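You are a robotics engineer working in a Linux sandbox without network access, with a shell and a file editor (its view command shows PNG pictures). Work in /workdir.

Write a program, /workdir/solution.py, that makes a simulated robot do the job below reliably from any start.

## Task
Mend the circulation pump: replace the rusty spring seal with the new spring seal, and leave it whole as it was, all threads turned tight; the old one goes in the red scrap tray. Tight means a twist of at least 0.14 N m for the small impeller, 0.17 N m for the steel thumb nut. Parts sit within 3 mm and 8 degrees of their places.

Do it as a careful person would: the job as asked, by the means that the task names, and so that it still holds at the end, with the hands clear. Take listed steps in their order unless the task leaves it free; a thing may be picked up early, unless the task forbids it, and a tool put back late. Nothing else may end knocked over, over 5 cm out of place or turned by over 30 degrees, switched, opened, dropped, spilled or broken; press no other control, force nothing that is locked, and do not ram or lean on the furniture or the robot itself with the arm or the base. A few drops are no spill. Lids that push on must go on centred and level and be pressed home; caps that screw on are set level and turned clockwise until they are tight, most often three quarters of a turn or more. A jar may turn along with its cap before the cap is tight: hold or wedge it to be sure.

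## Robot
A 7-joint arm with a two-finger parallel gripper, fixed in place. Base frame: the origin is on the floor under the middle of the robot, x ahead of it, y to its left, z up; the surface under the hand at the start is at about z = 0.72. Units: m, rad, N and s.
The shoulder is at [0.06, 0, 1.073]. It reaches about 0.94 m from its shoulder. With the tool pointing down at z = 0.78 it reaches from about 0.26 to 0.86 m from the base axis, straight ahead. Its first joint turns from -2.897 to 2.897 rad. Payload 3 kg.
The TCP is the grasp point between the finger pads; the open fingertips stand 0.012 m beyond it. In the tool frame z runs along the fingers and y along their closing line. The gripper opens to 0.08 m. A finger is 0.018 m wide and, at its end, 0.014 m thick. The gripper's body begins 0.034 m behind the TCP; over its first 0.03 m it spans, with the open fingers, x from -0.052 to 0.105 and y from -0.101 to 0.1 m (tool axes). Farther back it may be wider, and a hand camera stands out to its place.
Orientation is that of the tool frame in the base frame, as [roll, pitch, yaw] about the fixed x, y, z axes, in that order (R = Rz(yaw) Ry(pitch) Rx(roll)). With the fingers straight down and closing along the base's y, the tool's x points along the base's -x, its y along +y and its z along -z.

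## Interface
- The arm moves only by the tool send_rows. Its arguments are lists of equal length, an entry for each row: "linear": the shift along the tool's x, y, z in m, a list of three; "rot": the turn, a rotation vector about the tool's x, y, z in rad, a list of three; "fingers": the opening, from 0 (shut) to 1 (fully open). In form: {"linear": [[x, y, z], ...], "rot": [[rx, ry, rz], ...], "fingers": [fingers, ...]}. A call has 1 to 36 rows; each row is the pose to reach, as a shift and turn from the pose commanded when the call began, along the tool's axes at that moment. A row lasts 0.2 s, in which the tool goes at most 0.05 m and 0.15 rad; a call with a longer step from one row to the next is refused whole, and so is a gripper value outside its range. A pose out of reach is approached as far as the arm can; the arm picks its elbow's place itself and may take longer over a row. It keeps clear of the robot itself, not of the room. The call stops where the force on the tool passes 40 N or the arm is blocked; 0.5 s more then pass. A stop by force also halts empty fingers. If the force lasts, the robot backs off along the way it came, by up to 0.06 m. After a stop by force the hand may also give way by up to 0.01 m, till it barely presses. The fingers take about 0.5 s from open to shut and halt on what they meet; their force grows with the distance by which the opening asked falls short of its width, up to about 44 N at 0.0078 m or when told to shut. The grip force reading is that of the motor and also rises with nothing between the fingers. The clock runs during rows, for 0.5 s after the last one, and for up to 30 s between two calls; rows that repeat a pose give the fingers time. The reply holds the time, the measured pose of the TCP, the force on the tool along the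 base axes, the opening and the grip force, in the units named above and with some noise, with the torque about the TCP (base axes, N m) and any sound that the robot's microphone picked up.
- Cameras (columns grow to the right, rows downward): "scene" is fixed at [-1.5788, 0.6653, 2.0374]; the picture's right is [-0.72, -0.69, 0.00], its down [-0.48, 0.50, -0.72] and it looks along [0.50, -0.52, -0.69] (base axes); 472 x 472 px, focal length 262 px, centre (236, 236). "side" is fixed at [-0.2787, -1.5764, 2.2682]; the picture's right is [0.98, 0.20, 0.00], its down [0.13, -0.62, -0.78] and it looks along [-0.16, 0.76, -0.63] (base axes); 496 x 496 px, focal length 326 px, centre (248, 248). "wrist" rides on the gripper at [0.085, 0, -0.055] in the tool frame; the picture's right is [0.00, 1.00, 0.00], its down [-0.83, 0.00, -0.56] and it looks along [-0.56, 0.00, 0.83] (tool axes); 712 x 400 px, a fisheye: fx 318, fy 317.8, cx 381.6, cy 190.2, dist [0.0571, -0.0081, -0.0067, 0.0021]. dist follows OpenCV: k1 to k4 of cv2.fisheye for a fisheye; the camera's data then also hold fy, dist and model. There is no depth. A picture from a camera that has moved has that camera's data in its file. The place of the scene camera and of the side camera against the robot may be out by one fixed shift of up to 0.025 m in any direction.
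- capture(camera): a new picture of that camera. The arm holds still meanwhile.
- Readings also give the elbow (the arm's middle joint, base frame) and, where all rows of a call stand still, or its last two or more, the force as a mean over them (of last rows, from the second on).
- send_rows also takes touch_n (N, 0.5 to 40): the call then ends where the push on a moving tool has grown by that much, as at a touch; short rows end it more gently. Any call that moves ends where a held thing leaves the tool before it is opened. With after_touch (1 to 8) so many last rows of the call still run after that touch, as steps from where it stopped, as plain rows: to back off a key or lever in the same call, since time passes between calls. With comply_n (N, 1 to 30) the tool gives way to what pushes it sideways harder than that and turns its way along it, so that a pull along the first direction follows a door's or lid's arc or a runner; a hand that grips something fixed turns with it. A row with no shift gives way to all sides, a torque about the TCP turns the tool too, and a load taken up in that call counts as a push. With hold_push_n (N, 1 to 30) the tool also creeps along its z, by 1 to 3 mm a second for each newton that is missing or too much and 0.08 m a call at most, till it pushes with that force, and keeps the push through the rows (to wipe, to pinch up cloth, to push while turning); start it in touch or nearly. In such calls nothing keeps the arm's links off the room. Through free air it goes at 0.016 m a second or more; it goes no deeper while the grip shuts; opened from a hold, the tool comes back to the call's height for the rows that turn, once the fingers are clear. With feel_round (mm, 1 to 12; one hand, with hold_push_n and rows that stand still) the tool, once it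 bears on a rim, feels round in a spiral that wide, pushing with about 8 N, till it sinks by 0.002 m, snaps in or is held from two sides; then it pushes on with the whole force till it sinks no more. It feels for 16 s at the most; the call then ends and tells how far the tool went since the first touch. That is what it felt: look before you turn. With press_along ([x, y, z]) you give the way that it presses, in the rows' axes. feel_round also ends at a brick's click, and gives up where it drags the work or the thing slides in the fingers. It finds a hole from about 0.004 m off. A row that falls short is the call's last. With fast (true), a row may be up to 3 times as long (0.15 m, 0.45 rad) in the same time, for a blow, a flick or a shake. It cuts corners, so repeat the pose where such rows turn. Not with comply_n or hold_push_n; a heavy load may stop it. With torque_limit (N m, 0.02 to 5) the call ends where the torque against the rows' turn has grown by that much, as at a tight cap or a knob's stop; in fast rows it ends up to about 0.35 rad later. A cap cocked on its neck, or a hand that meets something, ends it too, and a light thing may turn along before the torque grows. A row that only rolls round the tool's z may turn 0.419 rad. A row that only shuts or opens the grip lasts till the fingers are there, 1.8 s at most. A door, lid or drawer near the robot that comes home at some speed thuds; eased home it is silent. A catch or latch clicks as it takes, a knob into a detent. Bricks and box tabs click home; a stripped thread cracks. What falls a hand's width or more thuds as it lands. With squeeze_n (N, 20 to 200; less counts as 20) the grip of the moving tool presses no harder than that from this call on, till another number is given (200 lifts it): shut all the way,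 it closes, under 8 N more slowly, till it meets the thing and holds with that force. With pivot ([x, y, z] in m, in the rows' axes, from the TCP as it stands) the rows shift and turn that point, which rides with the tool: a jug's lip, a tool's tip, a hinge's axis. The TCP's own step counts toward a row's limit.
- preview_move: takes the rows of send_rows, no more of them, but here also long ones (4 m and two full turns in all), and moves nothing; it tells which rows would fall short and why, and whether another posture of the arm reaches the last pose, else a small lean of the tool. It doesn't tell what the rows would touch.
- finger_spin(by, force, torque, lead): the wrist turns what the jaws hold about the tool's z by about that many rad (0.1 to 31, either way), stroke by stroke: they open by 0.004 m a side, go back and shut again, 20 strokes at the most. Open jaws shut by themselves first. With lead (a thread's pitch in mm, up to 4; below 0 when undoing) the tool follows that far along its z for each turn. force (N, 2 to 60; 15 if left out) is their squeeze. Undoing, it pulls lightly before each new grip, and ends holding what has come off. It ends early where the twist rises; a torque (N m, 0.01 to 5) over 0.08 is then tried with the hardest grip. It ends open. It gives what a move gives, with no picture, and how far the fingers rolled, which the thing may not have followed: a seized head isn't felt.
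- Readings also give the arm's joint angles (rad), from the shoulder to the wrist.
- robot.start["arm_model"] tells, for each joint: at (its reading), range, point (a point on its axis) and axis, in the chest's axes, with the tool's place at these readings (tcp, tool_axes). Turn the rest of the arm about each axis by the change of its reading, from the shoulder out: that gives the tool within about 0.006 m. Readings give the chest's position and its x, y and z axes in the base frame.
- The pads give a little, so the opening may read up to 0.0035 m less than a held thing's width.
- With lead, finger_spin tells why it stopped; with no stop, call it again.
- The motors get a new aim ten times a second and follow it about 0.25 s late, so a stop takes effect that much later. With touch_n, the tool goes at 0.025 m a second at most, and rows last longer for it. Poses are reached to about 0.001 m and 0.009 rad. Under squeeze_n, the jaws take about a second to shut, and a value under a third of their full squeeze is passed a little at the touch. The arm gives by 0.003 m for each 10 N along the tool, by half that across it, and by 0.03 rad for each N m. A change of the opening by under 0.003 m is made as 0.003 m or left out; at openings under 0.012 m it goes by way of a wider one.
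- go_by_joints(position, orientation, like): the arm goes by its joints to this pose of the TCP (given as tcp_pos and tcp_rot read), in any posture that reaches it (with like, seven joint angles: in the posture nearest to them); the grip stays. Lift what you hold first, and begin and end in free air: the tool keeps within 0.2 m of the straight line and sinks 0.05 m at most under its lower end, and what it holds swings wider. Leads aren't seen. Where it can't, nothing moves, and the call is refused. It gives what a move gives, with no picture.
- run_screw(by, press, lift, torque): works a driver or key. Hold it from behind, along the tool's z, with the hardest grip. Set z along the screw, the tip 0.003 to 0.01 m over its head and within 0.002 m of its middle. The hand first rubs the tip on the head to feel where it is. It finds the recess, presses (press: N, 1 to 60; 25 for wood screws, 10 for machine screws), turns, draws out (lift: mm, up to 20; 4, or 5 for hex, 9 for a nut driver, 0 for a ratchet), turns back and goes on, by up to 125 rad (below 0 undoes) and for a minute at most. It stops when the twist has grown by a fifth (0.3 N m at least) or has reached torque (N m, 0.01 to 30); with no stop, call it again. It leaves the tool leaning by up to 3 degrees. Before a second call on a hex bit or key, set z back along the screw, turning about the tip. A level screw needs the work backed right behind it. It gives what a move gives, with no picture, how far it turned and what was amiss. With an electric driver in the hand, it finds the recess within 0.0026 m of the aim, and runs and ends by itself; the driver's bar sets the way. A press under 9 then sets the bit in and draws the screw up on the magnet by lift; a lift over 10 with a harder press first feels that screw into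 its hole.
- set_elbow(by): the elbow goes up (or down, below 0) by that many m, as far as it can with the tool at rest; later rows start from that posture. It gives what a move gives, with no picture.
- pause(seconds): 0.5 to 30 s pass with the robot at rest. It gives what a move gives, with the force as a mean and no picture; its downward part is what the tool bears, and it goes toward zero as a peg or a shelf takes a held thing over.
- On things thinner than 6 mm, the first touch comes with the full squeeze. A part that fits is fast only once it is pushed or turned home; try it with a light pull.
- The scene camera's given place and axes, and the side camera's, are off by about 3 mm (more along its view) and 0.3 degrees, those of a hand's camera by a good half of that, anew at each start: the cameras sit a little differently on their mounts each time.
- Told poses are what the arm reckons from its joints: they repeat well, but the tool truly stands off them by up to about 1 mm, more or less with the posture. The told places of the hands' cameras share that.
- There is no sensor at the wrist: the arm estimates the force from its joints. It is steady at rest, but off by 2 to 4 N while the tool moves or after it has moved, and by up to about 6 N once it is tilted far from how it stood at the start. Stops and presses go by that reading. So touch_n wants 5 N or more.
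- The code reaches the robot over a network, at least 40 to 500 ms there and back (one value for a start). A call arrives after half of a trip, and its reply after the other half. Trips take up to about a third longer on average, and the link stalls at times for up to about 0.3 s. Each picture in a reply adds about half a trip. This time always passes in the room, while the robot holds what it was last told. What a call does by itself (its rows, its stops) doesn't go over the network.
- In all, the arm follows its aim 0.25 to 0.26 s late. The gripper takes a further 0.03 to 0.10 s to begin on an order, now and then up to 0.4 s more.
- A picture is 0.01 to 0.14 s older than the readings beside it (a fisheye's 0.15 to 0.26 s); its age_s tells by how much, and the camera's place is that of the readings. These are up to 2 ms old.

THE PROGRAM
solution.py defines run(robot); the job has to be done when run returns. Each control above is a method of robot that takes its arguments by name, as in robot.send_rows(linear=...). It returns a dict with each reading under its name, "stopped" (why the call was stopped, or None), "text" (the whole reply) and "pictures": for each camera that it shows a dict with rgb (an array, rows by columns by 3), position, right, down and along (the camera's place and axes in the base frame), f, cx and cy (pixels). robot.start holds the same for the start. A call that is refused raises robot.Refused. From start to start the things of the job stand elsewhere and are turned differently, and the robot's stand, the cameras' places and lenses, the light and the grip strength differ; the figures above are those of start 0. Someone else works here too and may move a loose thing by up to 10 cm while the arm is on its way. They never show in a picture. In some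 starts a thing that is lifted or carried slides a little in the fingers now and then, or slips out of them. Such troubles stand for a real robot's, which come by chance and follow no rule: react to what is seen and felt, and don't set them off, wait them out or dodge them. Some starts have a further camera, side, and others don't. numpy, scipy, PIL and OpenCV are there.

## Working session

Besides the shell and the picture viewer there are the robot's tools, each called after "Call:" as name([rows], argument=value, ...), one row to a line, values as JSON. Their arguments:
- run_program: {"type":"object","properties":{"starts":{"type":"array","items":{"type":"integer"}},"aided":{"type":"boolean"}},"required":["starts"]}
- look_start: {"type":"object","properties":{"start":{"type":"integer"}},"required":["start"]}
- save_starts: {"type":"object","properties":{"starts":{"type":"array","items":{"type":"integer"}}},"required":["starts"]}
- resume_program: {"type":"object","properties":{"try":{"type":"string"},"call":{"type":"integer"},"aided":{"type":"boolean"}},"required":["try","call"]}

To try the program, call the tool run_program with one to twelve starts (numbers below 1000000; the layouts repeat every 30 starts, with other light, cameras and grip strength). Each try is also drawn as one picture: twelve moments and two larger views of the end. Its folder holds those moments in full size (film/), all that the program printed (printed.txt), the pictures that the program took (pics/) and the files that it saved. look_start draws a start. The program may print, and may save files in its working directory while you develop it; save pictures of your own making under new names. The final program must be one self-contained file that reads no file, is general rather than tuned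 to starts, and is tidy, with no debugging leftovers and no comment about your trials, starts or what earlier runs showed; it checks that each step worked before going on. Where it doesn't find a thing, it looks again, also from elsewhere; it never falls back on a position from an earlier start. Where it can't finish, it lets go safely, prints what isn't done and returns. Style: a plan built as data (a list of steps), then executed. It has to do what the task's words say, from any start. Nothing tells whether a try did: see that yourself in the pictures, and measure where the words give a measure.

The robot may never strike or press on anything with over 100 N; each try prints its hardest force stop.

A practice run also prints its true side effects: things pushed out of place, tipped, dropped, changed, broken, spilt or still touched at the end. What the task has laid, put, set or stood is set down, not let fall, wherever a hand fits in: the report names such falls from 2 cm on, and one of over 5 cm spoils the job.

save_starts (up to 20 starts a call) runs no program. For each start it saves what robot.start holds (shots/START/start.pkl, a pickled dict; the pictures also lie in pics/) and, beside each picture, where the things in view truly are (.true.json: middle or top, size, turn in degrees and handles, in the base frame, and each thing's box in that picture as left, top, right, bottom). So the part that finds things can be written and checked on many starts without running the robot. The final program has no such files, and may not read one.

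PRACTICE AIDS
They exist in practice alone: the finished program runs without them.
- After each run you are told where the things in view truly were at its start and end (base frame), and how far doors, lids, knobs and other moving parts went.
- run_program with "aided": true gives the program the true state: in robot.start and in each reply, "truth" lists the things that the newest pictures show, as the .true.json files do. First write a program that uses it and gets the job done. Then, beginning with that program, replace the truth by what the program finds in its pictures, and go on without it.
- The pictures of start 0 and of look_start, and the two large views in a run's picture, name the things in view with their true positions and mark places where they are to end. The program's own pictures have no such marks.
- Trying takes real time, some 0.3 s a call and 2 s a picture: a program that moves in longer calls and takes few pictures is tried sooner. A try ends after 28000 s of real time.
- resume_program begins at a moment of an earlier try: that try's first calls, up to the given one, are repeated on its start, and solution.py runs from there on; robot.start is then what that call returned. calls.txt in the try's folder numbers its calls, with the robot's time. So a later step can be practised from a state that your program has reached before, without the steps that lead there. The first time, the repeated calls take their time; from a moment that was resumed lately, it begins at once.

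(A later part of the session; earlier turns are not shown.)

```bash
cd /workdir; cat src/a_model.py src/b_vision.py
```

```text
"""Mends the circulation pump: strips it, swaps the spring seal, builds it up and tightens it.

The wrist camera finds the pump and every loose part; touch confirms heights and twist.
Lengths are in m. A pose is [x, y, z, yaw] of a part's underside; a tipped part has a pitch too.
"""
from dataclasses import dataclass
from typing import NamedTuple

import cv2
import numpy as np
from scipy import ndimage
from scipy.optimize import least_squares
from scipy.spatial.transform import Rotation

UP = np.array([0.0, 0.0, 1.0])
TABLE_GUESS = 0.72
FINGERTIP = 0.012
FULL_OPENING = 0.08


class Setback(Exception):
    """A step has gone wrong."""


class Cramped(Setback):
    """There is no room for the hand."""


class Slipped(Setback):
    """The held part has left the fingers."""


# ---------------------------------------------------------------- shapes

class Drum(NamedTuple):
    """An upright cylinder in a part's own frame; a plain one shows no edges while the part stands."""
    radius: float
    bottom: float
    top: float
    bore: float = 0.0
    x: float = 0.0
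    y: float = 0.0
    plain: bool = False


STUD_ANGLES = np.radians([125.0, -125.0, 0.0])
STUDS = 0.058 * np.c_[np.cos(STUD_ANGLES), np.sin(STUD_ANGLES)]

JIG = (Drum(0.049, 0, 0.074), Drum(0.005, 0, 0.099),
       *(Drum(0.009, 0.06, 0.068, 0, x, y) for x, y in STUDS),
       *(Drum(0.003, 0, 0.132, 0, x, y) for x, y in STUDS))
PLATE_HALF, PLATE_TOP = 0.068, 0.007
TRAY_HALF, TRAY_FLOOR, TRAY_RIM = np.array([0.06, 0.05]), 0.004, 0.03


class Kind(NamedTuple):
    """What is known of a sort of part. It is gripped by the first drum of its shape."""
    shape: tuple
    seat: float          # its underside over the table when it is fitted
    grip: float          # the TCP over its underside
    entry: float         # the height over the seat below which it may meet the pump
    face: tuple          # inner radius, outer radius and height of a face of even colour
    tint: tuple          # that face's lightness, redness and blueness against the table (from, to)
    feeler: float        # the opening at which the fingertips land on its top
    rest: float = 0.0    # the height over the seat at which its thread or push fit begins
    turns: float = 0.0   # of its thread
    twist: float = 0.0   # N m that count as tight
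    push: float = 7.0    # N with which it is pressed home
    keyed: bool = False  # its yaw matters
    tumbles: tuple = ()  # the pitches at which it may lie after a fall

    @property
    def width(self):
        return 2 * self.shape[0].radius

    @property
    def height(self):
        return self.shape[0].top

    @property
    def footprint(self):
        return max(drum.radius for drum in self.shape)

    @property
    def opening(self):
        return self.width + 0.01

    def grip_height(self, tilt):
        """The TCP over the underside, with the corners of tilted fingers clear of the ground."""
        return np.maximum(self.grip, 0.0015 + FINGERTIP * np.cos(tilt) + 0.0105 * abs(np.sin(tilt)))


NUT = Kind(shape=(Drum(0.0124, 0.005, 0.013, 0.0033), Drum(0.0075, 0, 0.005, 0.0033, plain=True)),
           seat=0.121, grip=0.0155, entry=0.011, face=(0.004, 0.011, 0.013),
           tint=((-1.0, 2), (-0.25, 0.05), (0.06, 0.45)), feeler=0.0, rest=0.0063, turns=6.1, twist=0.17,
           tumbles=(np.pi / 2, np.pi))
HOUSING = Kind(shape=(Drum(0.0205, 0.054, 0.080, 0.0157), Drum(0.0452, 0, 0.054),
                      *(Drum(0.009, 0.047, 0.053, 0.004, x, y) for x, y in STUDS),
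                      *(Drum(0.008, 0.047, 0.053, 0, 0.86 * x, 0.86 * y, True) for x, y in STUDS),
                      *(Drum(0.011, 0.018, 0.040, 0, x, 0, True) for x in (-0.046, -0.056, -0.066))),
               seat=0.068, grip=0.074, entry=0.064, face=(0.022, 0.043, 0.054),
               tint=((-4, -0.7), (-0.25, 0.25), (-0.1, 0.5)), feeler=0.024, push=10.0, keyed=True)
RING = Kind(shape=(Drum(0.0193, 0, 0.0084, 0.0155),),
            seat=0.1074, grip=0.0135, entry=0.011, face=(0.0155, 0.019, 0.0084),
            tint=((-1.5, 2), (0.0, 0.45), (-3, -0.25)), feeler=0.034)
IMPELLER = Kind(shape=(Drum(0.015, 0.0205, 0.031, 0.0115), Drum(0.0282, 0.0076, 0.019)),
                seat=0.087, grip=0.0335, entry=0.012, face=(0.017, 0.027, 0.02),
                tint=((-0.7, 2), (-0.15, 0.05), (0.035, 0.3)), feeler=0.013, rest=0.0045, turns=3.2, twist=0.14)
NEW_SEAL = Kind(shape=(Drum(0.0113, 0, 0.016, 0.005),),
                seat=0.071, grip=0.0165, entry=0.028, face=(0.005, 0.0095, 0.016),
                tint=((-1.2, 2), (-3, -0.13), (0.28, 3)), feeler=0.015, rest=0.016, push=22.0,
                tumbles=(np.pi / 2,))
OLD_SEAL = NEW_SEAL._replace(tint=((-4, -0.5), (-0.2, 0.5), (-0.4, 0.4)))


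@dataclass(eq=False)
class Part:
    kind: Kind
    home: np.ndarray         # its pose in the whole pump
    pose: np.ndarray = None  # where it was last seen; None while it is held or lost
    fitted: bool = True      # it is on its stud, shaft or seat
    fallen: bool = False     # it may not be upright
    spot: np.ndarray = None  # a place on the table that is kept for it


def heading(angle):
    """The level unit vector(s) at this angle from the base's x."""
    return np.stack([np.cos(angle), np.sin(angle), np.zeros_like(angle)], -1)


def wrap(angle):
    return (angle + np.pi) % (2 * np.pi) - np.pi


def tipped(pose):
    return len(pose) > 4


def axes_of(pose):
    return Rotation.from_euler("ZY", [pose[3], pose[4] if tipped(pose) else 0]).as_matrix()


def placed(pose, points):
    """Points of a thing's own frame, in the room."""
    return pose[:3] + np.asarray(points) @ axes_of(pose).T


def local(pose, points):
    """Points of the room, in a thing's own frame."""
    return (np.asarray(points) - pose[:3]) @ axes_of(pose)


def apart(a, b):
    """The level distance between points."""
    return np.linalg.norm(np.asarray(a)[..., :2] - np.asarray(b)[..., :2], axis=-1)


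def tool_axes(yaw, tilt=0.0):
    """The tool pointing down, its camera looking towards yaw; tilt swings the fingers that way."""
    angles = np.stack(np.broadcast_arrays(yaw, -np.asarray(tilt)), -1)
    return Rotation.from_euler("ZY", angles).as_matrix() @ np.diag([-1.0, 1.0, -1.0])


def circle(radius, count=24):
    return radius * heading(np.arange(count) * 2 * np.pi / count)


def hand_boxes(opening):
    """The fingers, the palm and the camera as boxes (low corner, high corner) in the tool frame."""
    w = opening / 2
    finger = [((-0.010, w, -0.010), (0.010, w + 0.015, FINGERTIP)),
              ((-0.011, w + 0.004, -0.036), (0.011, w + 0.026, -0.010))]
    mirrored = [((a[0], -b[1], a[2]), (b[0], -a[1], b[2])) for a, b in finger]
    body = [((-0.021, -0.102, -0.075), (0.021, 0.102, -0.034)),
            ((-0.034, -0.109, -0.130), (0.034, 0.109, -0.075)),
            ((0.000, -0.024, -0.130), (0.110, 0.024, -0.047))]
    return np.array(finger + mirrored + body)


def hand_points(opening):
    """Points all over the surface of the hand and the wrist, in the tool frame."""
    points = []
    for low, high in hand_boxes(opening):
        counts = np.ceil((high - low) / 0.009).astype(int)
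        index = np.indices(counts + 1).reshape(3, -1).T
        points.append(low + (high - low) * index[((index == 0) | (index == counts)).any(1)] / counts)
    wrist = [(0.033, 0.046), (0.043, 0.046), *((0.053, back) for back in np.arange(0.046, 0.1, 0.009)),
             *((0.058, back) for back in np.arange(0.1, 0.16, 0.01)),
             *((0.070, back) for back in np.arange(0.16, 0.31, 0.03))]
    return np.concatenate(points + [circle(radius, 48) - back * UP for radius, back in wrist])
# ---------------------------------------------------------------- pictures

class View:
    """A wrist picture that is read at points of the room."""

    def __init__(self, picture, tcp, axes, opening, mount):
        self.picture, self.tcp, self.axes, self.opening = picture, tcp, axes, opening
        log = np.log(np.asarray(picture["rgb"], np.float32) + 12)
        # Channels: lightness, redness, blueness.
        mix = np.float32([[1 / 3, 1 / 3, 1 / 3], [1, -1, 0], [-0.5, -0.5, 1]])
        self.colour = cv2.GaussianBlur(log @ mix.T, (0, 0), 0.9)
        self.slopes = [cv2.Sobel(self.colour, cv2.CV_32F, *way, scale=1 / 8) for way in ((1, 0), (0, 1))]
        self.set_mount(mount)

    def set_mount(self, mount):
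        """Corrects the camera's told place by a shift and a turn in its own axes."""
        told = np.array([self.picture[key] for key in ("right", "down", "along")], float)
        self.eye = np.asarray(self.picture["position"], float) + mount[:3] @ told
        self.frame = Rotation.from_rotvec(mount[3:]).as_matrix() @ told

    def pixels(self, points):
        lens = self.picture
        x, y, z = np.moveaxis((points - self.eye) @ self.frame.T, -1, 0)
        radius = np.hypot(x, y) + 1e-12
        angle = np.minimum(np.arctan2(radius, z), 1.4)
        bent = angle * np.polyval([*lens["dist"][::-1], 1], angle ** 2) / radius
        return np.stack([lens["cx"] + lens["f"] * bent * x, lens["cy"] + lens["fy"] * bent * y], -1)

    def sees(self, points):
        """Which points lie inside the picture and are not behind the fingers."""
        pixels, lens = self.pixels(points), self.picture
        seen = ((pixels > 2) & (pixels < np.array(self.colour.shape[1::-1]) - 3)).all(-1)
        seen &= np.hypot(pixels[..., 0] - lens["cx"], pixels[..., 1] - lens["cy"]) < 1.14 * lens["f"]
        eye = (self.eye - self.tcp) @ self.axes
        ray = (points - self.eye) @ self.axes + 1e-9
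        for low, high in hand_boxes(self.opening)[:5]:
            a, b = (low - eye) / ray, (high - eye) / ray
            enter, leave = np.minimum(a, b).max(-1), np.maximum(a, b).min(-1)
            seen &= (enter > leave) | (enter > 0.99) | (leave < 0)
        return seen

    @staticmethod
    def sample(image, pixels):
        count = pixels.size // 2
        rows = np.resize(pixels.astype(np.float32), (count // 1024 + 1, 1024, 2))
        values = cv2.remap(image, rows, None, cv2.INTER_LINEAR).reshape(-1, 3)
        return values[:count].reshape(*pixels.shape[:-1], 3)

    def colours(self, points):
        return self.sample(self.colour, self.pixels(points))

    def edges(self, points, tangents):
        """How fast the colour changes across and along the given lines."""
        pixels = self.pixels(points)
        way = self.pixels(points + 1e-4 * tangents) - pixels
        way /= np.linalg.norm(way, axis=-1, keepdims=True) + 1e-12
        dx, dy = (self.sample(slope, pixels) for slope in self.slopes)
        across, along = dx * way[..., 1:] - dy * way[..., :1], dx * way[..., :1] + dy * way[..., 1:]
        return np.linalg.norm(across, axis=-1), np.linalg.norm(along, axis=-1)


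def hidden(points, eye, shape, pose):
    """Which points have the shape between them and the eye."""
    points = local(pose, points)
    ray = local(pose, eye) - points
    covered = np.zeros(points.shape[:-1], bool)
    for drum in shape:
        ends = [np.clip((z - points[..., 2]) / ray[..., 2], 0, 1) for z in (drum.bottom + 3e-4, drum.top - 3e-4)]
        low, high = np.minimum(*ends), np.maximum(*ends)
        offset, flat = [drum.x, drum.y] - points[..., :2], ray[..., :2]
        nearest = np.clip((offset * flat).sum(-1) / ((flat ** 2).sum(-1) + 1e-12), low, high)
        gap = np.linalg.norm(offset - nearest[..., None] * flat, axis=-1)
        covered |= (high > low) & (gap < drum.radius - 3e-4)
    return covered


def outline(view, shape, pose):
    """Points and tangents of the rims and flanks that the view shows of a shape."""
    points, tangents, eye = [], [], local(pose, view.eye)
    for drum in (drum for drum in shape if tipped(pose) or not drum.plain):
        middle = np.array([drum.x, drum.y, 0])
        near_end = drum.top if eye[2] > drum.bottom else drum.bottom
        for radius, z in ((drum.radius, drum.top), (drum.radius, drum.bottom), (drum.bore, near_end)):
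            angles = np.linspace(0, 2 * np.pi, int(min(radius / 2.5e-4, 90)), endpoint=False)
            points.append(middle + radius * heading(angles) + z * UP)
            tangents.append(heading(angles + np.pi / 2))
        dx, dy, _ = eye - middle
        if np.hypot(dx, dy) > 1.5 * drum.radius:
            heights = np.arange(drum.bottom + 0.001, drum.top, 0.002)[:, None] * UP
            for side in (-1, 1):
                angle = np.arctan2(dy, dx) + side * np.arccos(drum.radius / np.hypot(dx, dy))
                points.append(middle + drum.radius * heading(angle) + heights)
                tangents.append(np.tile(UP, (len(heights), 1)))
    points, tangents = placed(pose, np.concatenate(points)), np.concatenate(tangents) @ axes_of(pose).T
    facing = ~hidden(points, view.eye, shape, pose)
    shown = facing & view.sees(points)
    return points[shown], tangents[shown], shown.sum() / max(facing.sum(), 1)


def fit(view, shape, pose, reach, free="xy", turn=0.1):
    """Slides the outline of a shape onto the picture's edges.

    free names the entries of the pose that may change (w is the yaw), by about reach or turn.
    Gives the best pose and how well it matches, from 0 (not at all) to 1.
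    """
    pose = np.array(pose, float)
    columns = ["xyzw".index(name) for name in free]
    span = np.array([reach, reach, reach, turn])
    while True:
        points, tangents, share = outline(view, shape, pose)
        if share < 0.4:
            return pose, 0.0
        if span[0] < 2e-4:
            across, along = view.edges(points, tangents)
            return pose, float(np.mean((across ** 2 - along ** 2) / (across ** 2 + along ** 2 + 4e-4)))
        count = max(2, int(np.ceil(span[0] / 9e-4)))
        steps = np.zeros(((2 * count + 1) ** len(free), 4))
        steps[:, columns] = np.indices([2 * count + 1] * len(free)).reshape(len(free), -1).T - count
        steps *= span / count
        cos, sin = np.cos(steps[:, None, 3:]), np.sin(steps[:, None, 3:])

        def turned(vectors):
            level = vectors * [1, 1, 0]
            return vectors + (cos - 1) * level + sin * np.cross(UP, level)

        moved = pose[:3] + steps[:, None, :3] + turned(points - pose[:3])
        across, along = view.edges(moved, turned(tangents))
        pose[:4] += steps[np.argmax(np.sqrt(np.maximum(across - 0.5 * along, 0) + 0.01).sum(1))]
        span = span / count * 0.8


def floor_grid(centre, half, cell, z):
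    """A level square of points about a centre."""
    steps = np.arange(-half, half + cell / 2, cell)
    x, y = np.meshgrid(centre[0] + steps, centre[1] + steps, indexing="ij")
    return np.stack([x, y, np.full_like(x, z)], -1)


def ramp(values, zero, one):
    return np.clip((values - zero) / (one - zero), 0, 1)


def ring_mean(image, inner, outer, cell):
    """The mean of a map over a ring about each cell."""
    count = int(np.ceil(outer / cell))
    radius = cell * np.hypot(*np.mgrid[-count:count + 1, -count:count + 1])
    ring = ((radius >= inner) & (radius <= outer)).astype(np.float32)
    return cv2.filter2D(image.astype(np.float32), -1, ring / ring.sum(), borderType=cv2.BORDER_CONSTANT)


def peaks(score, size, count):
    """The indices of the highest local maxima of a map."""
    where = np.argwhere(score == ndimage.maximum_filter(score, size))
    return [tuple(index) for index in where[np.argsort(-score[tuple(where.T)])[:count]]]


def spot_pump(view, level):
    """Looks for a black drum with three grey nuts over a blue plate. Gives a rough pose and a score."""
    cell = 0.003
    usual = np.median(view.colour[40:-80, 150:-100].reshape(-1, 3), axis=0)

    def layer(height):
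        points = floor_grid(view.tcp, 0.66, cell, level + height)
        light, red, blue = np.moveaxis(view.colours(points) - usual, -1, 0)
        return points, light, red, blue, view.sees(points)

    _, light, red, blue, seen = layer(0.007)
    plate = ring_mean(seen * ramp(blue, 0.2, 0.45), 0.04, 0.09, cell)
    _, light, red, blue, seen = layer(0.122)
    black = np.where(seen, ramp(light, -0.6, -1.0) * ramp(blue, 0.55, 0.35), 0.5)
    drum = ring_mean(black, 0.018, 0.04, cell) * np.minimum(plate / 0.16, 1)
    drum *= 1 - ring_mean(black * seen, 0.075, 0.1, cell)
    points, light, red, blue, seen = layer(0.134)
    grey = np.where(seen, ramp(light, -0.8, -0.4) * ramp(blue, -0.04, 0.06) * ramp(blue, 0.5, 0.35), 0.3)
    nut = ring_mean(grey, 0, 0.01, cell) - 0.6 * ring_mean(grey, 0.016, 0.022, cell)
    best, yaws = (None, 0.0), np.radians(np.arange(-180, 180, 2.0))
    near = np.indices((9, 9)).reshape(2, -1).T - 4
    arms = np.rint(heading(yaws[:, None] + STUD_ANGLES)[..., :2] * 0.058 / cell).astype(int)
    for peak in peaks(drum, 15, 4):
        centres = np.clip(peak + near, 21, len(nut) - 22)
        at = centres[:, None, None] + arms
        score = nut[at[..., 0], at[..., 1]].mean(-1) * drum[tuple(centres.T)][:, None]
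        i, j = np.unravel_index(np.argmax(score), score.shape)
        if score[i, j] > best[1]:
            best = np.array([*points[tuple(centres[i])][:2], level, yaws[j]]), float(score[i, j])
    return best


def calibrate(views, pump):
    """Finds the pump's pose and the camera's mounting error from the nuts in several views.

    Gives both, and the largest miss of a well-seen nut in pixels.
    """
    tops = np.c_[STUDS, [0.134] * 3]
    mount = np.zeros(6)
    for reach in (0.012, 0.002):
        sightings = []
        for view in views:
            view.set_mount(mount)
            for stud, top in enumerate(placed(pump, tops)):
                pose, match = fit(view, NUT.shape, [*(top - 0.013 * UP), 0], reach)
                if match > 0.3:
                    sightings.append((view, stud, view.pixels(pose[:3] + 0.013 * UP)))

        def misses(unknown):
            guess = placed(np.array([*unknown[:2], pump[2], unknown[2]]), tops)
            for view in views:
                view.set_mount(unknown[3:])
            off = [view.pixels(guess[stud]) - pixel for view, stud, pixel in sightings]
            return np.r_[np.ravel(off), unknown[3:6] / 0.004, unknown[6:] / 0.006]

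        found = least_squares(misses, np.r_[pump[[0, 1, 3]], mount], loss="soft_l1", x_scale=0.001).x
        pump, mount = np.array([*found[:2], pump[2], found[2]]), found[3:]
    off = np.linalg.norm(misses(found)[:-6].reshape(-1, 2), axis=1)
    return pump, mount, off
```

```bash
cd /workdir; cat src/c_bench.py src/d_arm.py
```

```text
# ---------------------------------------------------------------- the bench

class Bench:
    """The table top in the pump's frame, and what stands on it."""
    CELL, CORNER, SIZE = 0.003, np.array([-0.4, -0.8, 0.0]), (310, 534)

    def __init__(self, pump, views):
        self.pump, self.level = pump, pump[2]
        self.flat = self.CORNER + self.CELL * np.stack([*np.indices(self.SIZE), np.zeros(self.SIZE)], -1)
        self.cells = placed(pump, self.flat)
        self.parts, self.tray = [], None
        self.learn_colour(views[0])
        self.chart(views)

    def learn_colour(self, view):
        """The table is the yellowest large surface round the jig."""
        near = self.cells[(abs(apart(self.cells, self.pump) - 0.15) < 0.05)]
        colours = view.colours(near)[view.sees(near)]
        colours = colours[colours[:, 1] < np.median(colours[:, 1]) + 0.25]
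        self.colour = np.median(colours[colours[:, 2] <= np.percentile(colours[:, 2], 60)], axis=0)

    def tints(self, view, points):
        """The colours at these points against the table's, allowing for the view's exposure."""
        near = self.cells[::5, ::5][apart(self.cells[::5, ::5], view.tcp) < 0.3]
        tints = view.colours(near)[view.sees(near)] - self.colour
        bare = tints[(abs(tints[:, 1:]) < 0.06).all(1), 0]
        return view.colours(points) - self.colour - [np.median(bare) if len(bare) > 20 else 0, 0, 0]

    def chart(self, views):
        """Maps the table's outline, the slope of the leaflet behind it and the cabinet at its left end."""
        bare, red = np.zeros((2, *self.SIZE), bool)
        for view in views:
            light, redness, blue = np.moveaxis(self.tints(view, self.cells), -1, 0)
            seen = view.sees(self.cells)
            bare |= seen & (light > -0.9) & (abs(redness - 0.04) < 0.11) & (-0.22 < blue) & (blue < 0.06)
            red |= seen & (redness > 0.12)
        labels = ndimage.label(ndimage.binary_opening(bare | red, iterations=2))[0]
        radius = apart(self.cells, self.pump)
        table = labels == np.argmax(np.bincount(labels[(radius < 0.2) & (labels > 0)], minlength=1))
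        jig = (abs(self.flat[..., :2]) < PLATE_HALF + 0.02).all(-1)
        table = ndimage.binary_fill_holes(ndimage.binary_closing(table | jig, np.ones((7, 7))))
        depth = self.flat[..., 0]
        behind = np.where(~table & (np.cumsum(table, 0) > 20), depth, np.inf).min(0)
        behind = ndimage.minimum_filter1d(np.where(behind > 0, behind, np.inf), 7)
        self.top = table & (depth < behind)
        self.rim_gap = ndimage.distance_transform_edt(self.top) * self.CELL
        self.span = np.percentile(self.flat[self.top][:, 1], [0.5, 99.5])
        self.backdrop = np.clip((depth - behind + 0.005) / np.tan(np.radians(22)), 0, 0.3)
        beyond = self.flat[..., 1] - self.span[1]
        self.backdrop = np.maximum(self.backdrop, np.select([beyond > 0.02, beyond > -0.025], [0.27, 0.17]))

    def lookup(self, chart, points):
        index = np.rint((local(self.pump, points) - self.CORNER)[..., :2] / self.CELL).astype(int)
        return chart[np.clip(index[..., 0], 0, self.SIZE[0] - 1), np.clip(index[..., 1], 0, self.SIZE[1] - 1)]

    def in_tray(self, points, margin=0.0):
        if self.tray is None:
            return np.zeros(np.shape(points)[:-1], bool)
        return (abs(local(self.tray, points)[..., :2]) < TRAY_HALF + margin).all(-1)

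    def support(self, points):
        """The height on which a loose part would stand at these points."""
        on_plate = (abs(local(self.pump, points)[..., :2]) < PLATE_HALF).all(-1)
        return self.level + np.where(on_plate, PLATE_TOP, TRAY_FLOOR * self.in_tray(points))

    def foot(self, part):
        """The point of the ground under the middle of a loose part."""
        middle = placed(part.pose, part.kind.height / 2 * UP)
        return np.array([*middle[:2], self.support(middle)]) if tipped(part.pose) else part.pose[:3]

    def solids(self, without=None):
        return [(JIG, self.pump)] + [(part.kind.shape, part.pose) for part in self.parts
                                     if part is not without and part.pose is not None]

    def heights(self, margins, without=None):
        """The height of everything, with a layer for each margin by which things are grown."""
        heights = self.support(self.cells) - self.level + self.backdrop
        heights[self.in_tray(self.cells) & ~self.in_tray(self.cells, -0.006)] = TRAY_RIM
        for shape, pose in self.solids(without):
            near = apart(self.cells, pose) < 0.085
            cells, tops = self.cells[near], heights[near]
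            for drum in shape:
                inside = apart(cells, placed(pose, [drum.x, drum.y, 0])) < drum.radius + self.CELL / 2
                tops[inside] = np.maximum(tops[inside], pose[2] + drum.top - self.level)
            heights[near] = tops
        layers = []
        for margin in margins:
            disc = cv2.getStructuringElement(cv2.MORPH_ELLIPSE, (2 * round(margin / self.CELL) + 1,) * 2)
            layers.append(cv2.dilate(heights + margin * (heights > 0.02), disc))
        return self.level + np.stack(layers, -1)

    def clearance(self, heights, tcps, axes, points):
        """For each pose of the tool and each layer of heights, how far the given points stand over it."""
        room = tcps[:, None] + points @ np.swapaxes(axes, -1, -2)
        return (room[..., 2:] - self.lookup(heights, room)).min(1)

    def free_spots(self, part, shoulder):
        """Places on the table for a part. Those cost least that are near, roomy and far from the edges."""
        cells, gap, radius = self.cells[::4, ::4], self.rim_gap[::4, ::4], part.kind.footprint
        free = (gap > radius + 0.012) & ~self.in_tray(cells, radius + 0.01)
        free &= (abs(self.flat[::4, ::4, :2]) > PLATE_HALF + radius + 0.008).any(-1)

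        def short(distances, wanted):
            return np.maximum(wanted - distances, 0)

        costs = 0.6 * apart(cells, part.home) + 8 * short(gap, 0.09) + 8 * short(apart(cells, self.pump), 0.145)
        costs += 4 * short(0.68, apart(cells, shoulder))
        # The way there should not lead over the pump.
        way = part.home[:3] + np.linspace(0, 0.5, 20)[:, None, None, None] * (cells - part.home[:3])
        costs += 12 * short(apart(way, self.pump).min(0), 0.055)
        if part.kind is HOUSING:
            costs += 4 * short(apart(cells, self.tray), 0.16)
        for other in self.parts:
            pose = other.spot if other.fitted else other.pose
            if other is not part and pose is not None:
                touching, kinds = radius + other.kind.footprint, (part.kind, other.kind)
                free &= other.fitted | (apart(cells, pose) > touching + 0.012)
                # The housing is in the palm's way, but it is back on the pump when the nuts are fetched.
                in_the_way = HOUSING in kinds and NUT not in kinds
                costs += 4 * short(apart(cells, pose), 0.18 if in_the_way else touching + 0.04)
        return cells[free], costs[free]

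    def tray_spots(self):
        """Places on the tray's floor; the middle costs least."""
        spots = floor_grid([0, 0], 0.02, 0.01, TRAY_FLOOR).reshape(-1, 3)
        return placed(self.tray, spots), 3 * apart(spots, [0, 0])

    def find_tray(self, view):
        """Updates the tray's pose if the view shows the whole of it."""
        outlines = []
        for height in (0.002, TRAY_RIM):
            points = self.cells + height * UP
            red = view.sees(points) & (self.tints(view, points)[..., 1] > 0.45) & (self.backdrop < 0.2)
            labels, count = ndimage.label(ndimage.binary_closing(red, iterations=2))
            if not count:
                return False
            blob = self.cells[labels == 1 + np.argmax(np.bincount(labels.ravel())[1:])]
            outlines.append(cv2.convexHull(np.float32(1000 * blob[:, :2])))
        area, common = cv2.intersectConvexConvex(*outlines)
        if area < 0.75 * 4e6 * TRAY_HALF.prod():
            return False
        centre, size, angle = cv2.minAreaRect(common)
        if abs(np.sort(size)[::-1] / 1000 - 2 * TRAY_HALF).max() > 0.012:
            return False
        self.tray = np.array([*np.divide(centre, 1000), self.level, np.radians(angle + 90 * (size[1] > size[0]))])
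        return True

    def likeness(self, view, kind, points):
        """How well the colours at these points suit a kind of part, from 0 to 1."""
        low, high = np.transpose(kind.tint)
        tints = self.tints(view, points)
        return ramp(np.minimum(tints - low, high - tints) / [0.2, 0.04, 0.04], -0.5, 0.5).min(-1)

    def in_sight(self, view, points, without):
        seen = view.sees(points)
        for shape, pose in self.solids(without):
            if max(drum.top for drum in shape) + pose[2] > self.level + 0.04:
                seen &= ~hidden(points, view.eye, shape, pose)
        return seen

    def align(self, view, kind, pose, reach):
        """Fits the outline of a part that stands near this pose. Gives its pose and how well it matches."""
        pose, edges = fit(view, kind.shape, pose, reach)
        if kind.keyed:
            pose, edges = fit(view, kind.shape, self.face_about(view, kind, pose), 0.003, "xyw")
        return pose, edges

    def match(self, view, kind, foot):
        """Gives the pose of a part that stands near this foot by its outline and its colour, and a score."""
        inner, outer, height = kind.face
        pose, edges = self.align(view, kind, [*foot, 0], 0.003 + outer / 5)
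        face = pose[:3] + circle((inner + outer) / 2) + height * UP
        shown = view.sees(face) & ~hidden(face + 0.001 * UP, view.eye, kind.shape, pose)
        colour = self.likeness(view, kind, face)[shown].sum() / max(shown.sum(), 1)
        return (pose, edges + 0.3 * colour) if edges > 0.4 and colour > 0.4 else (None, 0.0)

    def match_fallen(self, view, kind, foot):
        """The same for a part that may lie any way: the pose that suits its edges and its patch of colour best."""
        ray = foot + kind.height * UP - view.eye
        ground = floor_grid(view.eye + ray * (foot - view.eye)[2] / ray[2], 0.03, 0.001, foot[2])
        ground = ground[view.sees(ground)]
        like, guesses, best = self.likeness(view, kind, ground), [[*foot, 0]], (None, 0.0)
        for pitch in kind.tumbles:
            middle = foot + (kind.width if pitch < 2 else kind.height) / 2 * UP
            for yaw in np.radians(np.arange(0, 360, 15)) if pitch < 2 else [0.0]:
                guesses.append([*placed(np.array([*middle, yaw, pitch]), -kind.height / 2 * UP), yaw, pitch])
        for guess in guesses:
            for reach in (0.004, 0.012):
                pose, edges = fit(view, kind.shape, fit(view, kind.shape, guess, reach)[0], 0.0018, "xyw", 0.13)
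                covered = hidden(ground, view.eye, kind.shape, pose)
                score = edges + like[covered].sum() / (covered.sum() + like[~covered].sum() + 1)
                score -= 0.17 * (not tipped(pose))  # an upright outline has fewer edges, so it fits more easily
                if edges > 0.3 and score > max(best[1], 0.98) and self.lookup(self.rim_gap, pose[:3]) > 0.01:
                    best = pose, score
        return best if best[1] else self.match(view, kind, foot)

    def face_about(self, view, kind, pose):
        """Turns a pose so that the lugs and the outlet of the part fall on its colour."""
        body = [drum for drum in kind.shape if not drum.x]
        lugs = np.array([(drum.x + dx, drum.y + dy, drum.top) for drum in kind.shape if drum.x
                         for dx, dy in ((0.006, 0), (-0.006, 0), (0, 0.006), (0, -0.006))])
        poses = [np.array([*pose[:3], yaw]) for yaw in np.radians(np.arange(-180, 180, 2.0))]
        points = np.array([placed(turned, lugs) for turned in poses])
        ground = view.eye + (points - view.eye) * ((pose[2] - view.eye[2]) / (points - view.eye)[..., 2:])
        telling = view.sees(points) & ~hidden(ground, view.eye, body, pose)
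        score = np.where(telling, self.likeness(view, kind, points), 0.6).mean(1)
        return poses[np.argmax(ndimage.uniform_filter1d(score, 3, mode="wrap"))]

    def find(self, view, part, centre, radius):
        """Looks for a loose part within a radius of a centre and updates its pose. Gives a score, or 0."""
        kind, cell = part.kind, 0.002
        inner, outer, height = kind.face
        points = floor_grid(centre, radius + outer + 0.02, cell, self.level)
        feet = points + (self.support(points) - self.level)[..., None] * UP
        like = self.likeness(view, kind, feet + height * UP) * self.in_sight(view, feet + height * UP, part)
        score = ring_mean(like, inner, outer, cell) - 0.7 * ring_mean(like, outer + 0.012, outer + 0.018, cell)
        score *= (apart(points, centre) < radius) & self.lookup(ndimage.binary_dilation(self.top, iterations=3), points)
        for other in self.parts:
            if other is not part and other.pose is not None and (other.kind is kind or part.fallen):
                score *= apart(points, other.pose) > other.kind.footprint + 0.005
        match = self.match_fallen if part.fallen and kind.tumbles else self.match
        found = [match(view, kind, feet[peak]) for peak in peaks(score, 9, 4) if score[peak] > 0.25]
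        pose, score = max(found, key=lambda one: one[1], default=(None, 0))
        if score:
            part.pose = pose
        return score

    def review(self, view):
        """Brings the tray and the loose parts up to date. Gives the parts that the view shows."""
        self.find_tray(view)
        loose = [part for part in self.parts if not part.fitted and part.pose is not None
                 and apart(part.pose, view.tcp) < 0.25
                 and self.in_sight(view, part.pose[None, :3] + part.kind.height * UP, part)[0]]
        shown = [part for part in loose if self.find(view, part, part.pose, 0.012)]
        return shown + [part for part in loose if part not in shown and self.find(view, part, part.pose, 0.125)]


# ---------------------------------------------------------------- the arm

class Arm:
    """Moves the hand, and keeps track of the pose that the robot was last told.

    A row is a shift and a turn in the tool's axes, and an opening. The wrist angle is that of
    the last joint from the middle of its range, with the hand upright; it grows clockwise.
    """
    UPPER_ARM, FOREARM = 0.327, 0.393
    SWING, WRIST_LIMIT = 2.45, 2.68
    ROLL_PER_ROW, SLIDING_ROLL = 0.41, 0.16

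    def __init__(self, robot):
        model = robot.start["arm_model"]
        self.robot, self.wrist_middle, self.wrist_bias = robot, np.mean(model["range"][-1]), None
        self.shoulder = np.add(robot.start["chest position"], model["point"][1])
        self.read(robot.start)
        self.aim_at_reading()
        self.opening, self.tilt = self.width, np.arctan2(-self.axes[2, 0], -self.axes[2, 2])
        self.load = None

    def read(self, reply):
        self.tcp = np.array(reply["tcp_pos"], float)
        self.axes = Rotation.from_euler("xyz", reply["tcp_rot"]).as_matrix()
        self.width = reply["width"]
        plain = self.bearing(self.tcp) - np.arctan2(-self.axes[0, 1], self.axes[1, 1])
        if self.axes[2, 2] < -0.995 or self.wrist_bias is None:
            self.wrist_bias = reply["joint angles"][-1] - self.wrist_middle - plain
        self.wrist = wrap(plain + self.wrist_bias)

    def aim_at_reading(self):
        self.aim, self.aim_axes = self.tcp, self.axes
        self.yaw = np.arctan2(-self.axes[0, 1], self.axes[1, 1])

    def bearing(self, points):
        offset = np.asarray(points)[..., :2] - self.shoulder[:2]
        return np.arctan2(offset[..., 1], offset[..., 0])

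    def turn_to(self, tcps, yaws):
        """The turn that brings the hand to a yaw at a place, and the wrist angle there."""
        unturned = self.wrist + wrap(self.bearing(tcps) - self.bearing(self.tcp))
        wrist = wrap(unturned + self.yaw - yaws)
        return unturned - wrist, wrist

    def yaw_for(self, tcp, wrist):
        """The yaw that the hand has at a place with this wrist angle."""
        return self.yaw + self.turn_to(tcp, self.yaw)[1] - wrist

    def strain(self, tcps, axes):
        """For poses of the tool, the share of its length that the arm needs and how far its wrist bends back."""
        along, upper, fore = axes[..., 2], self.UPPER_ARM, self.FOREARM
        wrist = tcps - 0.207 * along - self.shoulder
        outward = wrist - (wrist * along).sum(-1, keepdims=True) * along
        wrist = wrist - 0.088 * outward / np.linalg.norm(outward, axis=-1, keepdims=True)
        length = np.linalg.norm(wrist, axis=-1)
        sag = np.arccos(np.minimum((length ** 2 + fore ** 2 - upper ** 2) / (2 * length * fore), 1))
        lean = np.arctan2((along * heading(self.bearing(tcps))).sum(-1), -along[..., 2])
        return length / (upper + fore), lean + sag - np.arccos(-wrist[..., 2] / length)

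    def send(self, rows, **options):
        """Runs one call. Tells whether it ended at the touch or the torque that was asked for."""
        rows = np.array(rows, float)
        reply = self.robot.send_rows(linear=rows[:, :3].tolist(), rot=rows[:, 3:6].tolist(),
                                     fingers=np.clip(rows[:, 6] / FULL_OPENING, 0, 1).tolist(), **options)
        self.read(reply)
        self.opening, stop = rows[-1, 6], reply["stopped"] or ""
        shift = self.aim_axes @ rows[-1, :3]
        if "row's line" in stop:
            self.aim = self.aim + shift * (shift @ (self.tcp - self.aim)) / (shift @ shift + 1e-12)
        elif stop or "hold_push_n" in options:
            self.aim_at_reading()
        else:
            self.aim = self.aim + shift
            self.aim_axes = self.aim_axes @ Rotation.from_rotvec(rows[-1, 3:6]).as_matrix()
            self.yaw = np.arctan2(-self.aim_axes[0, 1], self.aim_axes[1, 1])
        if self.load and ("left the tool" in stop or self.width < self.load - 0.004):
            raise Slipped("the part has left the fingers")
        if np.linalg.norm(self.tcp - self.aim) > 0.012 or "out of reach" in reply["text"]:
            self.aim_at_reading()
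            raise Setback("the arm has fallen short")
        if stop and "asked" not in stop and "hold_push_n" not in options:
            raise Setback(stop)
        return bool(stop)

    def path(self, tcp, yaw, tilt, step):
        """Poses [x, y, z, yaw, tilt] along a straight line from the present aim on.

        A steeply tilted hand is set upright while it turns, so that the wrist does not wind up.
        """
        start = np.array([*self.aim, self.yaw, self.tilt])
        goal = np.array([*tcp, self.yaw + (0 if yaw is None else self.turn_to(tcp, yaw)[0]),
                         self.tilt if tilt is None else tilt])
        detour = abs(goal[3] - start[3]) > 0.3 and max(abs(start[4]), abs(goal[4])) > 0.33
        poses = [start]
        for corner in [start * [1, 1, 1, 1, 0], goal * [1, 1, 1, 1, 0], goal] if detour else [goal]:
            way = corner - poses[-1]
            count = max(np.linalg.norm(way[:3]) / step, np.linalg.norm(way[3:]) / 0.125, 1)
            poses += list(np.linspace(poses[-1], corner, int(np.ceil(count)) + 1)[1:])
        return np.array(poses)

    def move(self, tcp, yaw=None, tilt=None, opening=None, step=0.047, **options):
        """Goes along a straight line and comes to rest. Tells whether a touch ended the move."""
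        path = self.path(tcp, yaw, tilt, step)
        path = np.vstack([path[1:], path[-1]])
        for poses in np.array_split(path, int(np.ceil(len(path) / 24))):
            turns = Rotation.from_matrix(self.aim_axes.T @ tool_axes(poses[:, 3], poses[:, 4])).as_rotvec()
            openings = np.full(len(poses), self.opening if opening is None else opening)
            try:
                if self.send(np.c_[(poses[:, :3] - self.aim) @ self.aim_axes, turns, openings], **options):
                    return True
            except Setback:
                self.tilt = np.arctan2(-self.axes[2, 0], -self.axes[2, 2])
                raise
            self.tilt = poses[-1, 4]
        if not options:
            self.ease_aim_to_reading()
        return False

    def ease_aim_to_reading(self):
        """Keeps the reckoned aim from drifting away from the robot's own."""
        off = Rotation.from_matrix(self.aim_axes.T @ self.axes).as_rotvec()
        self.aim = self.aim + 0.3 * (self.tcp - self.aim)
        self.aim_axes = self.aim_axes @ Rotation.from_rotvec(0.3 * off).as_matrix()

    def settle(self, tcp, yaw=None):
        """Goes to a place in free air and trims away what it misses by."""
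        self.move(tcp, yaw, 0.0)
        for _ in range(2):
            if apart(tcp, self.tcp) > 0.0005:
                self.move(self.aim + 0.7 * (tcp - self.tcp))

    def rise(self, z, **options):
        return self.move([*self.aim[:2], z], **options)

    def lower(self, z, force=6.0, slow=0.018):
        """Goes down by feel, the last stretch slowly. Tells whether a touch ended the move."""
        return any(self.move([*self.aim[:2], goal], step=step, touch_n=force)
                   for goal, step in ((z + slow, 0.005), (z, 0.0015)) if self.aim[2] > goal + 0.001)

    def set_fingers(self, opening, **options):
        self.send([(0, 0, 0, 0, 0, 0, opening)], **options)

    def roll_angles(self, angle, per_row):
        count = int(np.ceil(abs(angle) / per_row + 1e-6))
        return np.arange(1, count + 1) * angle / count

    def roll(self, angle, per_row=ROLL_PER_ROW, **options):
        """Turns the hand clockwise on the spot. Tells whether the torque ended the turn."""
        return self.send([(0, 0, 0, 0, 0, a, self.opening) for a in self.roll_angles(angle, per_row)], **options)

    def stroke(self, way, rise, shut, per_row=ROLL_PER_ROW):
        """Grips, turns to the end of the wrist's swing and follows the thread."""
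        angles = self.roll_angles(way * self.SWING - self.wrist, per_row)
        self.send([*((0, 0, 0, 0, 0, angle, shut) for angle in (0, *angles)), (0, 0, -rise, 0, 0, angles[-1], shut)])

    def wind_up(self, way, wide):
        """Opens the fingers and turns back to where a stroke that way begins."""
        angles = self.roll_angles(-way * self.SWING - self.wrist, self.ROLL_PER_ROW)
        self.send([(0, 0, 0, 0, 0, angle, wide) for angle in (0, *angles)])
```

```bash
cd /workdir; sed -n 1,300p src/e_mechanic.py
```

```text
# ---------------------------------------------------------------- the work

@dataclass
class Hold:
    """How a part sits in the hand."""
    part: Part
    offset: np.ndarray       # its origin in the tool frame
    turn: float              # its yaw less the hand's
    tilt: float              # the hand's tilt at which it is upright
    seen: np.ndarray = None  # its origin as the wrist camera makes it out


NUTS = ("left nut", "right nut", "rear nut")
KINDS = {**dict.fromkeys(NUTS, NUT), "housing": HOUSING, "wear ring": RING, "impeller": IMPELLER,
         "rusty seal": OLD_SEAL, "new seal": NEW_SEAL}


class Mechanic:
    """The skills that the plan is made of."""
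    HOVER = 0.06
    TILTS = np.radians([0, -7, -14, -21, -30, -40, -52, 7, 14, 28])
    MARGINS = {0.0: 99, 0.003: 0.5, 0.006: 0.15, 0.012: 0.08}  # room round the hand, and the cost of lacking it
    LOOKOUTS = ((-0.02, 0.16, 0), (-0.02, -0.12, 0), (-0.02, 0.36, 0), (0.02, 0.1, -1), (0.02, -0.08, 1),
                (-0.08, 0.0, 0))

    def __init__(self, robot):
        self.robot, self.arm = robot, Arm(robot)
        self.mount, self.parts = np.zeros(6), {}
        self.view = self.bench = self.hold = None
        self.shunned = []  # the hand's yaws and tilts that have led to trouble in this step

    # ------------------------------------------------------------ looking

    def look(self):
        picture = self.robot.capture(camera="wrist")["pictures"]["wrist"]
        self.view = View(picture, self.arm.tcp, self.arm.axes, self.arm.width, self.mount)
        return self.view

    def look_from(self, tcp, yaw, tilt=-0.3):
        """Looks from a place, or from as near to it as the arm reaches with ease."""
        while self.arm.strain(tcp, tool_axes(yaw, tilt))[0] > 0.95:
            tcp = tcp - 0.01 * heading(self.arm.bearing(tcp))
        if self.bench:
            self.travel(tcp, yaw, tilt)
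        else:
            self.arm.move(tcp, yaw, tilt)
        return self.look()

    def look_about(self, near=None):
        """Yields views of the table, first those of a likely place."""
        pump, (right, left) = self.bench.pump, self.bench.span
        likely = [] if near is None else [(*local(pump, near[:3])[:2], 0)]
        for u, v, side in [*likely, *self.LOOKOUTS]:
            place = [np.clip(u, -0.1, 0.03), np.clip(v, right + 0.08, left - 0.13), 0.22]
            yield self.look_from(placed(pump, place), pump[3] + side * 1.3)

    def search(self, part, near=None):
        """Looks all over the table for a part that is not where it was expected."""
        part.pose, part.fallen, sightings = None, True, []
        for view in self.look_about(near):
            self.bench.review(view)
            score = self.bench.find(view, part, view.tcp, 0.26)
            if score and not tipped(part.pose):
                return
            sightings += [(score, part.pose)]
        part.pose = max(sightings, key=lambda one: one[0])[1]
        if part.pose is None:
            raise Setback("a part is not to be seen on the table")

    def search_tray(self):
        if not any(self.bench.find_tray(view) for view in self.look_about(self.bench.tray)):
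            raise Setback("the red tray is not to be seen")

    def find_pump(self):
        """Gives the pump's rough pose and a view of it from above."""
        arm, ahead = self.arm, self.arm.bearing(self.arm.tcp)
        for swing in (None, 0.0, 0.6, 1.2, 0.4, -0.4, -1.2):
            if swing is None:
                view = self.look()
            else:
                view = self.look_from(arm.shoulder + 0.45 * heading(ahead + swing) + 0.03 * UP, ahead + swing, 0.0)
            pump, score = spot_pump(view, TABLE_GUESS)
            if score > 0.15:
                bearing = arm.bearing(pump)
                view = self.look_from(placed(np.array([*pump[:3], bearing]), [-0.07, -0.05, 0.35]), bearing)
                pump, score = spot_pump(view, TABLE_GUESS)
                if score > 0.3:
                    return pump, view
        raise Setback("the pump is not to be seen")

    # ------------------------------------------------------------ getting about

    def bulk(self, opening):
        """Points on the hand and under what it holds, in the tool frame."""
        hold, points = self.hold, [hand_points(opening)]
        for drum in hold.part.kind.shape if hold else ():
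            rim = circle(drum.radius) + [drum.x, drum.y, max(drum.bottom, 0.004)]
            points.append(hold.offset + placed(np.array([0, 0, 0, hold.turn]), rim) @ tool_axes(0, hold.tilt))
        return np.concatenate(points)

    def travel(self, tcp, yaw, tilt=0.0, opening=None):
        """Takes the hand up, across and down, high enough to clear everything on the way."""
        arm, bench = self.arm, self.bench
        heights = bench.heights([0.012])
        if apart(tcp, arm.aim) > 0.03:  # a loose part may have been moved into the way
            heights = np.maximum(heights, bench.level + HOUSING.height + 0.008)
        path = arm.path(tcp, yaw, tilt, 0.01)
        points = self.bulk(max(arm.opening, opening or 0))
        room = bench.clearance(heights, path[:, :3], tool_axes(path[:, 3], path[:, 4]), points)
        floor = (path[:, 2:3] - room).max() + 0.002
        if floor > arm.aim[2] + 0.001:
            arm.rise(floor)
        arm.move([*tcp[:2], max(tcp[2], floor)], yaw, tilt, opening, step=0.025 if self.hold else 0.047)
        if floor > tcp[2] + 0.001:
            arm.move(tcp, step=0.035)

    def turning_tilts(self, pose, yaws, tilts):
        """The tilts to which the hand goes on from these, to turn a tipped part towards upright.

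        A part that lies askew to the hand cannot be turned, only carried to a better place.
        """
        least, most = self.TILTS.min(), self.TILTS.max()
        if pose[4] > 2:
            return np.where(tilts > (least + most) / 2, least, most)
        return np.select([np.cos(yaws - pose[3]) > 0.995, np.cos(yaws - pose[3]) < -0.995], [most, least], tilts)

    def choose_hand(self, part, feet, costs, tilts):
        """The best foot for a part, and the hand's place, yaw and tilt to hold it there."""
        arm, bench, kind = self.arm, self.bench, part.kind
        count = 24 if len(feet) > 1 else 60
        yaws, tilts = (grid.ravel() for grid in np.meshgrid(arm.yaw + np.arange(count) * 2 * np.pi / count, tilts))
        axes, points, heights = tool_axes(yaws, tilts), self.bulk(kind.opening), bench.heights(self.MARGINS, part)
        reach = -axes @ self.hold.offset if self.hold else kind.grip_height(tilts)[:, None] * UP
        awkward = 0.3 * (tilts != 0) + 0.2 * abs(tilts)
        if not self.hold and tipped(part.pose):
            turned, lying = abs(self.turning_tilts(part.pose, yaws, tilts) - tilts), np.sin(part.pose[4])
            awkward = awkward + 2 * np.minimum(np.pi / 2 - turned, 1) ** 2 + lying * abs(np.sin(2 * (yaws - part.pose[3])))
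            reach = reach + (turned[:, None] > 0) * lying * kind.height / 2 * heading(part.pose[3])
        for yaw, tilt in self.shunned:
            awkward = awkward + np.exp(-(wrap(yaws - yaw) / 0.3) ** 2 - ((tilts - tilt) / 0.1) ** 2)
        best, choice = 90, None
        for index in np.argsort(costs)[:300]:
            if costs[index] + awkward.min() > best:
                break
            tcps = feet[index] + reach
            turns, wrists = arm.turn_to(tcps, yaws)
            stretch, bend = arm.strain(tcps, axes)
            able = (abs(wrists) < arm.WRIST_LIMIT) & (stretch < 0.989)
            if kind.keyed and not self.hold:
                able &= abs(arm.turn_to(part.home, yaws + part.home[3] - part.pose[3])[1]) < arm.WRIST_LIMIT
            effort = 0.01 * abs(turns) + 0.1 * (abs(wrists) > arm.SWING) + 0.5 * (abs(wrists) + abs(tilts) > 2.6) * (tilts != 0)
            effort += 1.0 * (bend > 0.33) + 0.3 * (bend > -0.3) * (abs(tilts) > 0.33)
            total = np.where(able, costs[index] + awkward + effort, 99)
            hopeful = total < best
            cramped = bench.clearance(heights, tcps[hopeful], axes[hopeful], points) < 0
            total[hopeful] += cramped @ list(self.MARGINS.values())
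            pick = np.argmin(total)
            if total[pick] < best:
                best, choice = total[pick], (feet[index], tcps[pick], yaws[pick], tilts[pick])
        if choice is None:
            raise Cramped("there is no room for the hand")
        return choice

    def hovers_over(self, tcp, yaw, tilt):
        arm = self.arm
        return apart(tcp, arm.tcp) < 0.015 and abs(wrap(yaw - arm.yaw)) < 0.05 and abs(tilt - arm.tilt) < 0.05

    # ------------------------------------------------------------ holding

    def grip(self, part):
        """Shuts the fingers on a part. Tells whether they have it."""
        arm, kind = self.arm, part.kind
        least = kind.height if tipped(part.pose) else kind.width
        arm.set_fingers(least - 0.008)
        if not least - 0.0038 < arm.width < kind.width + 0.002:
            arm.set_fingers(kind.opening)
            return False
        offset, tilt = (part.pose[:3] - arm.tcp) @ arm.axes * [1, 0, 1], arm.tilt
        if tipped(part.pose):
            tilt = float(self.turning_tilts(part.pose, arm.yaw, tilt))
            offset = -kind.grip_height(tilt) * UP @ tool_axes(0, tilt)
        self.hold, arm.load, part.pose = Hold(part, offset, part.pose[3] - arm.yaw, tilt), least, None
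        return True

    def held_pose(self, offset=None):
        offset = self.hold.offset if offset is None else offset
        return np.array([*(self.arm.tcp + self.arm.axes @ offset), self.arm.yaw + self.hold.turn])

    def let_go(self):
        part = self.hold.part
        part.pose, self.hold, self.arm.load = self.held_pose(), None, None
        self.arm.set_fingers(part.kind.opening)

    def note_hold(self):
        """Takes down how a part that was just gripped looks in the hand. Tells whether it sits well."""
        pose, match = self.bench.align(self.look(), self.hold.part.kind, self.held_pose(), 0.005)
        if match < 0.35 or apart(pose, self.held_pose()) > 0.003:
            return False
        self.hold.seen, self.hold.turn = (pose[:3] - self.arm.tcp) @ self.arm.axes, pose[3] - self.arm.yaw
        return True

    def recheck_hold(self):
        """Measures how far the part has slid or turned in the fingers. Tells whether it still sits well."""
        hold, kind = self.hold, self.hold.part.kind
        before = self.held_pose(hold.seen)
        pose, match = fit(self.look(), kind.shape, before, 0.007, "zw" if kind.keyed else "z", 0.15)
        if match < 0.35:
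            return False
        slide = (pose - before)[:3] @ self.arm.axes
        hold.offset, hold.seen, hold.turn = hold.offset + slide, hold.seen + slide, hold.turn + (pose - before)[3]
        return hold.offset[2] < kind.grip + 0.004

    def note_slip(self):
        """Gives up the hold of a part that has fallen, and finds it again."""
        part, where = self.hold.part, self.held_pose()
        self.hold, self.arm.load, part.fitted = None, None, False
        self.arm.move(self.arm.aim + 0.02 * UP, opening=part.kind.opening)
        if apart(where, part.home) < 0.02 and self.feel_top(part) > -0.001:
            part.fitted = True
        else:
            self.search(part, where)

    # ------------------------------------------------------------ loose parts

    def pick_up(self, part):
        """Grips a loose part, with the hand tilted where there is no other way."""
        arm, bench, kind = self.arm, self.bench, part.kind
        fresh = False
        for _ in range(12):
            if part.pose is None:
                self.search(part)
            foot, tcp, yaw, tilt = self.choose_hand(part, [bench.foot(part)], [0.0], self.TILTS)
            if fresh and self.hovers_over(tcp, yaw, tilt):
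                arm.move(tcp + self.HOVER * UP, opening=kind.opening)
                arm.lower(tcp[2], slow=0.008)
                lying = tipped(part.pose)
                if arm.tcp[2] < tcp[2] + 0.0025 and self.grip(part):
                    if lying or self.note_hold():
                        part.fallen = lying
                        return
                    self.let_go()
                self.shunned.append((yaw, tilt))
                arm.rise(tcp[2] + self.HOVER)
            else:
                self.travel(tcp + self.HOVER * UP, yaw, tilt, kind.opening)
            fresh = part in bench.review(self.look())
            if not fresh:
                self.shunned.append((yaw, tilt))
                self.search(part, foot)
        raise Setback("a loose part cannot be gripped")

    def set_down(self, spots):
        """Stands the held part on the best of the places that spots() gives, and looks where it is."""
        arm, bench, part = self.arm, self.bench, self.hold.part
        under = None
        for _ in range(8):
            feet, costs = spots()
            if under is not None:
                costs = costs - 0.03 * (apart(feet, under) < 0.006)
            foot, tcp, yaw, tilt = self.choose_hand(part, feet, costs, [self.hold.tilt])
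            if under is not None and self.hovers_over(tcp, yaw, tilt):
                arm.move(tcp + self.HOVER * UP)
                arm.lower(tcp[2] - 0.005)
                if arm.tcp[2] < tcp[2] + 0.0075:
                    self.let_go()
                    part.pose[2] = foot[2]
                    arm.rise(tcp[2] + self.HOVER)
                    if part not in bench.review(self.look()):
                        self.search(part, foot)
                    return
                self.shunned.append((yaw, tilt))
                arm.rise(tcp[2] + self.HOVER)
            else:
                self.travel(tcp + self.HOVER * UP, yaw, tilt)
            bench.review(self.look())
            under = foot
        raise Setback("there is no place to set a part down")

    def put_aside(self):
        part = self.hold.part
        self.set_down(lambda: self.bench.free_spots(part, self.arm.shoulder))

    def tray_spots(self):
        """Places in the tray, which is looked for if it is not under the hand as expected."""
        if apart(self.view.tcp, self.bench.tray) < 0.04 and not self.bench.find_tray(self.view):
            self.search_tray()
        return self.bench.tray_spots()

    def take(self, part):
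        """Gets a part into the hand, from wherever it is."""
        housing = self.parts["housing"]
        if self.hold and self.hold.part is not part:
            self.put_aside()
        if part.fitted:
            self.take_off(part)
        elif not self.hold:
            try:
                self.pick_up(part)
            except Cramped:
                if part is housing or housing.fitted or apart(housing.pose, part.pose) > 0.19:
```

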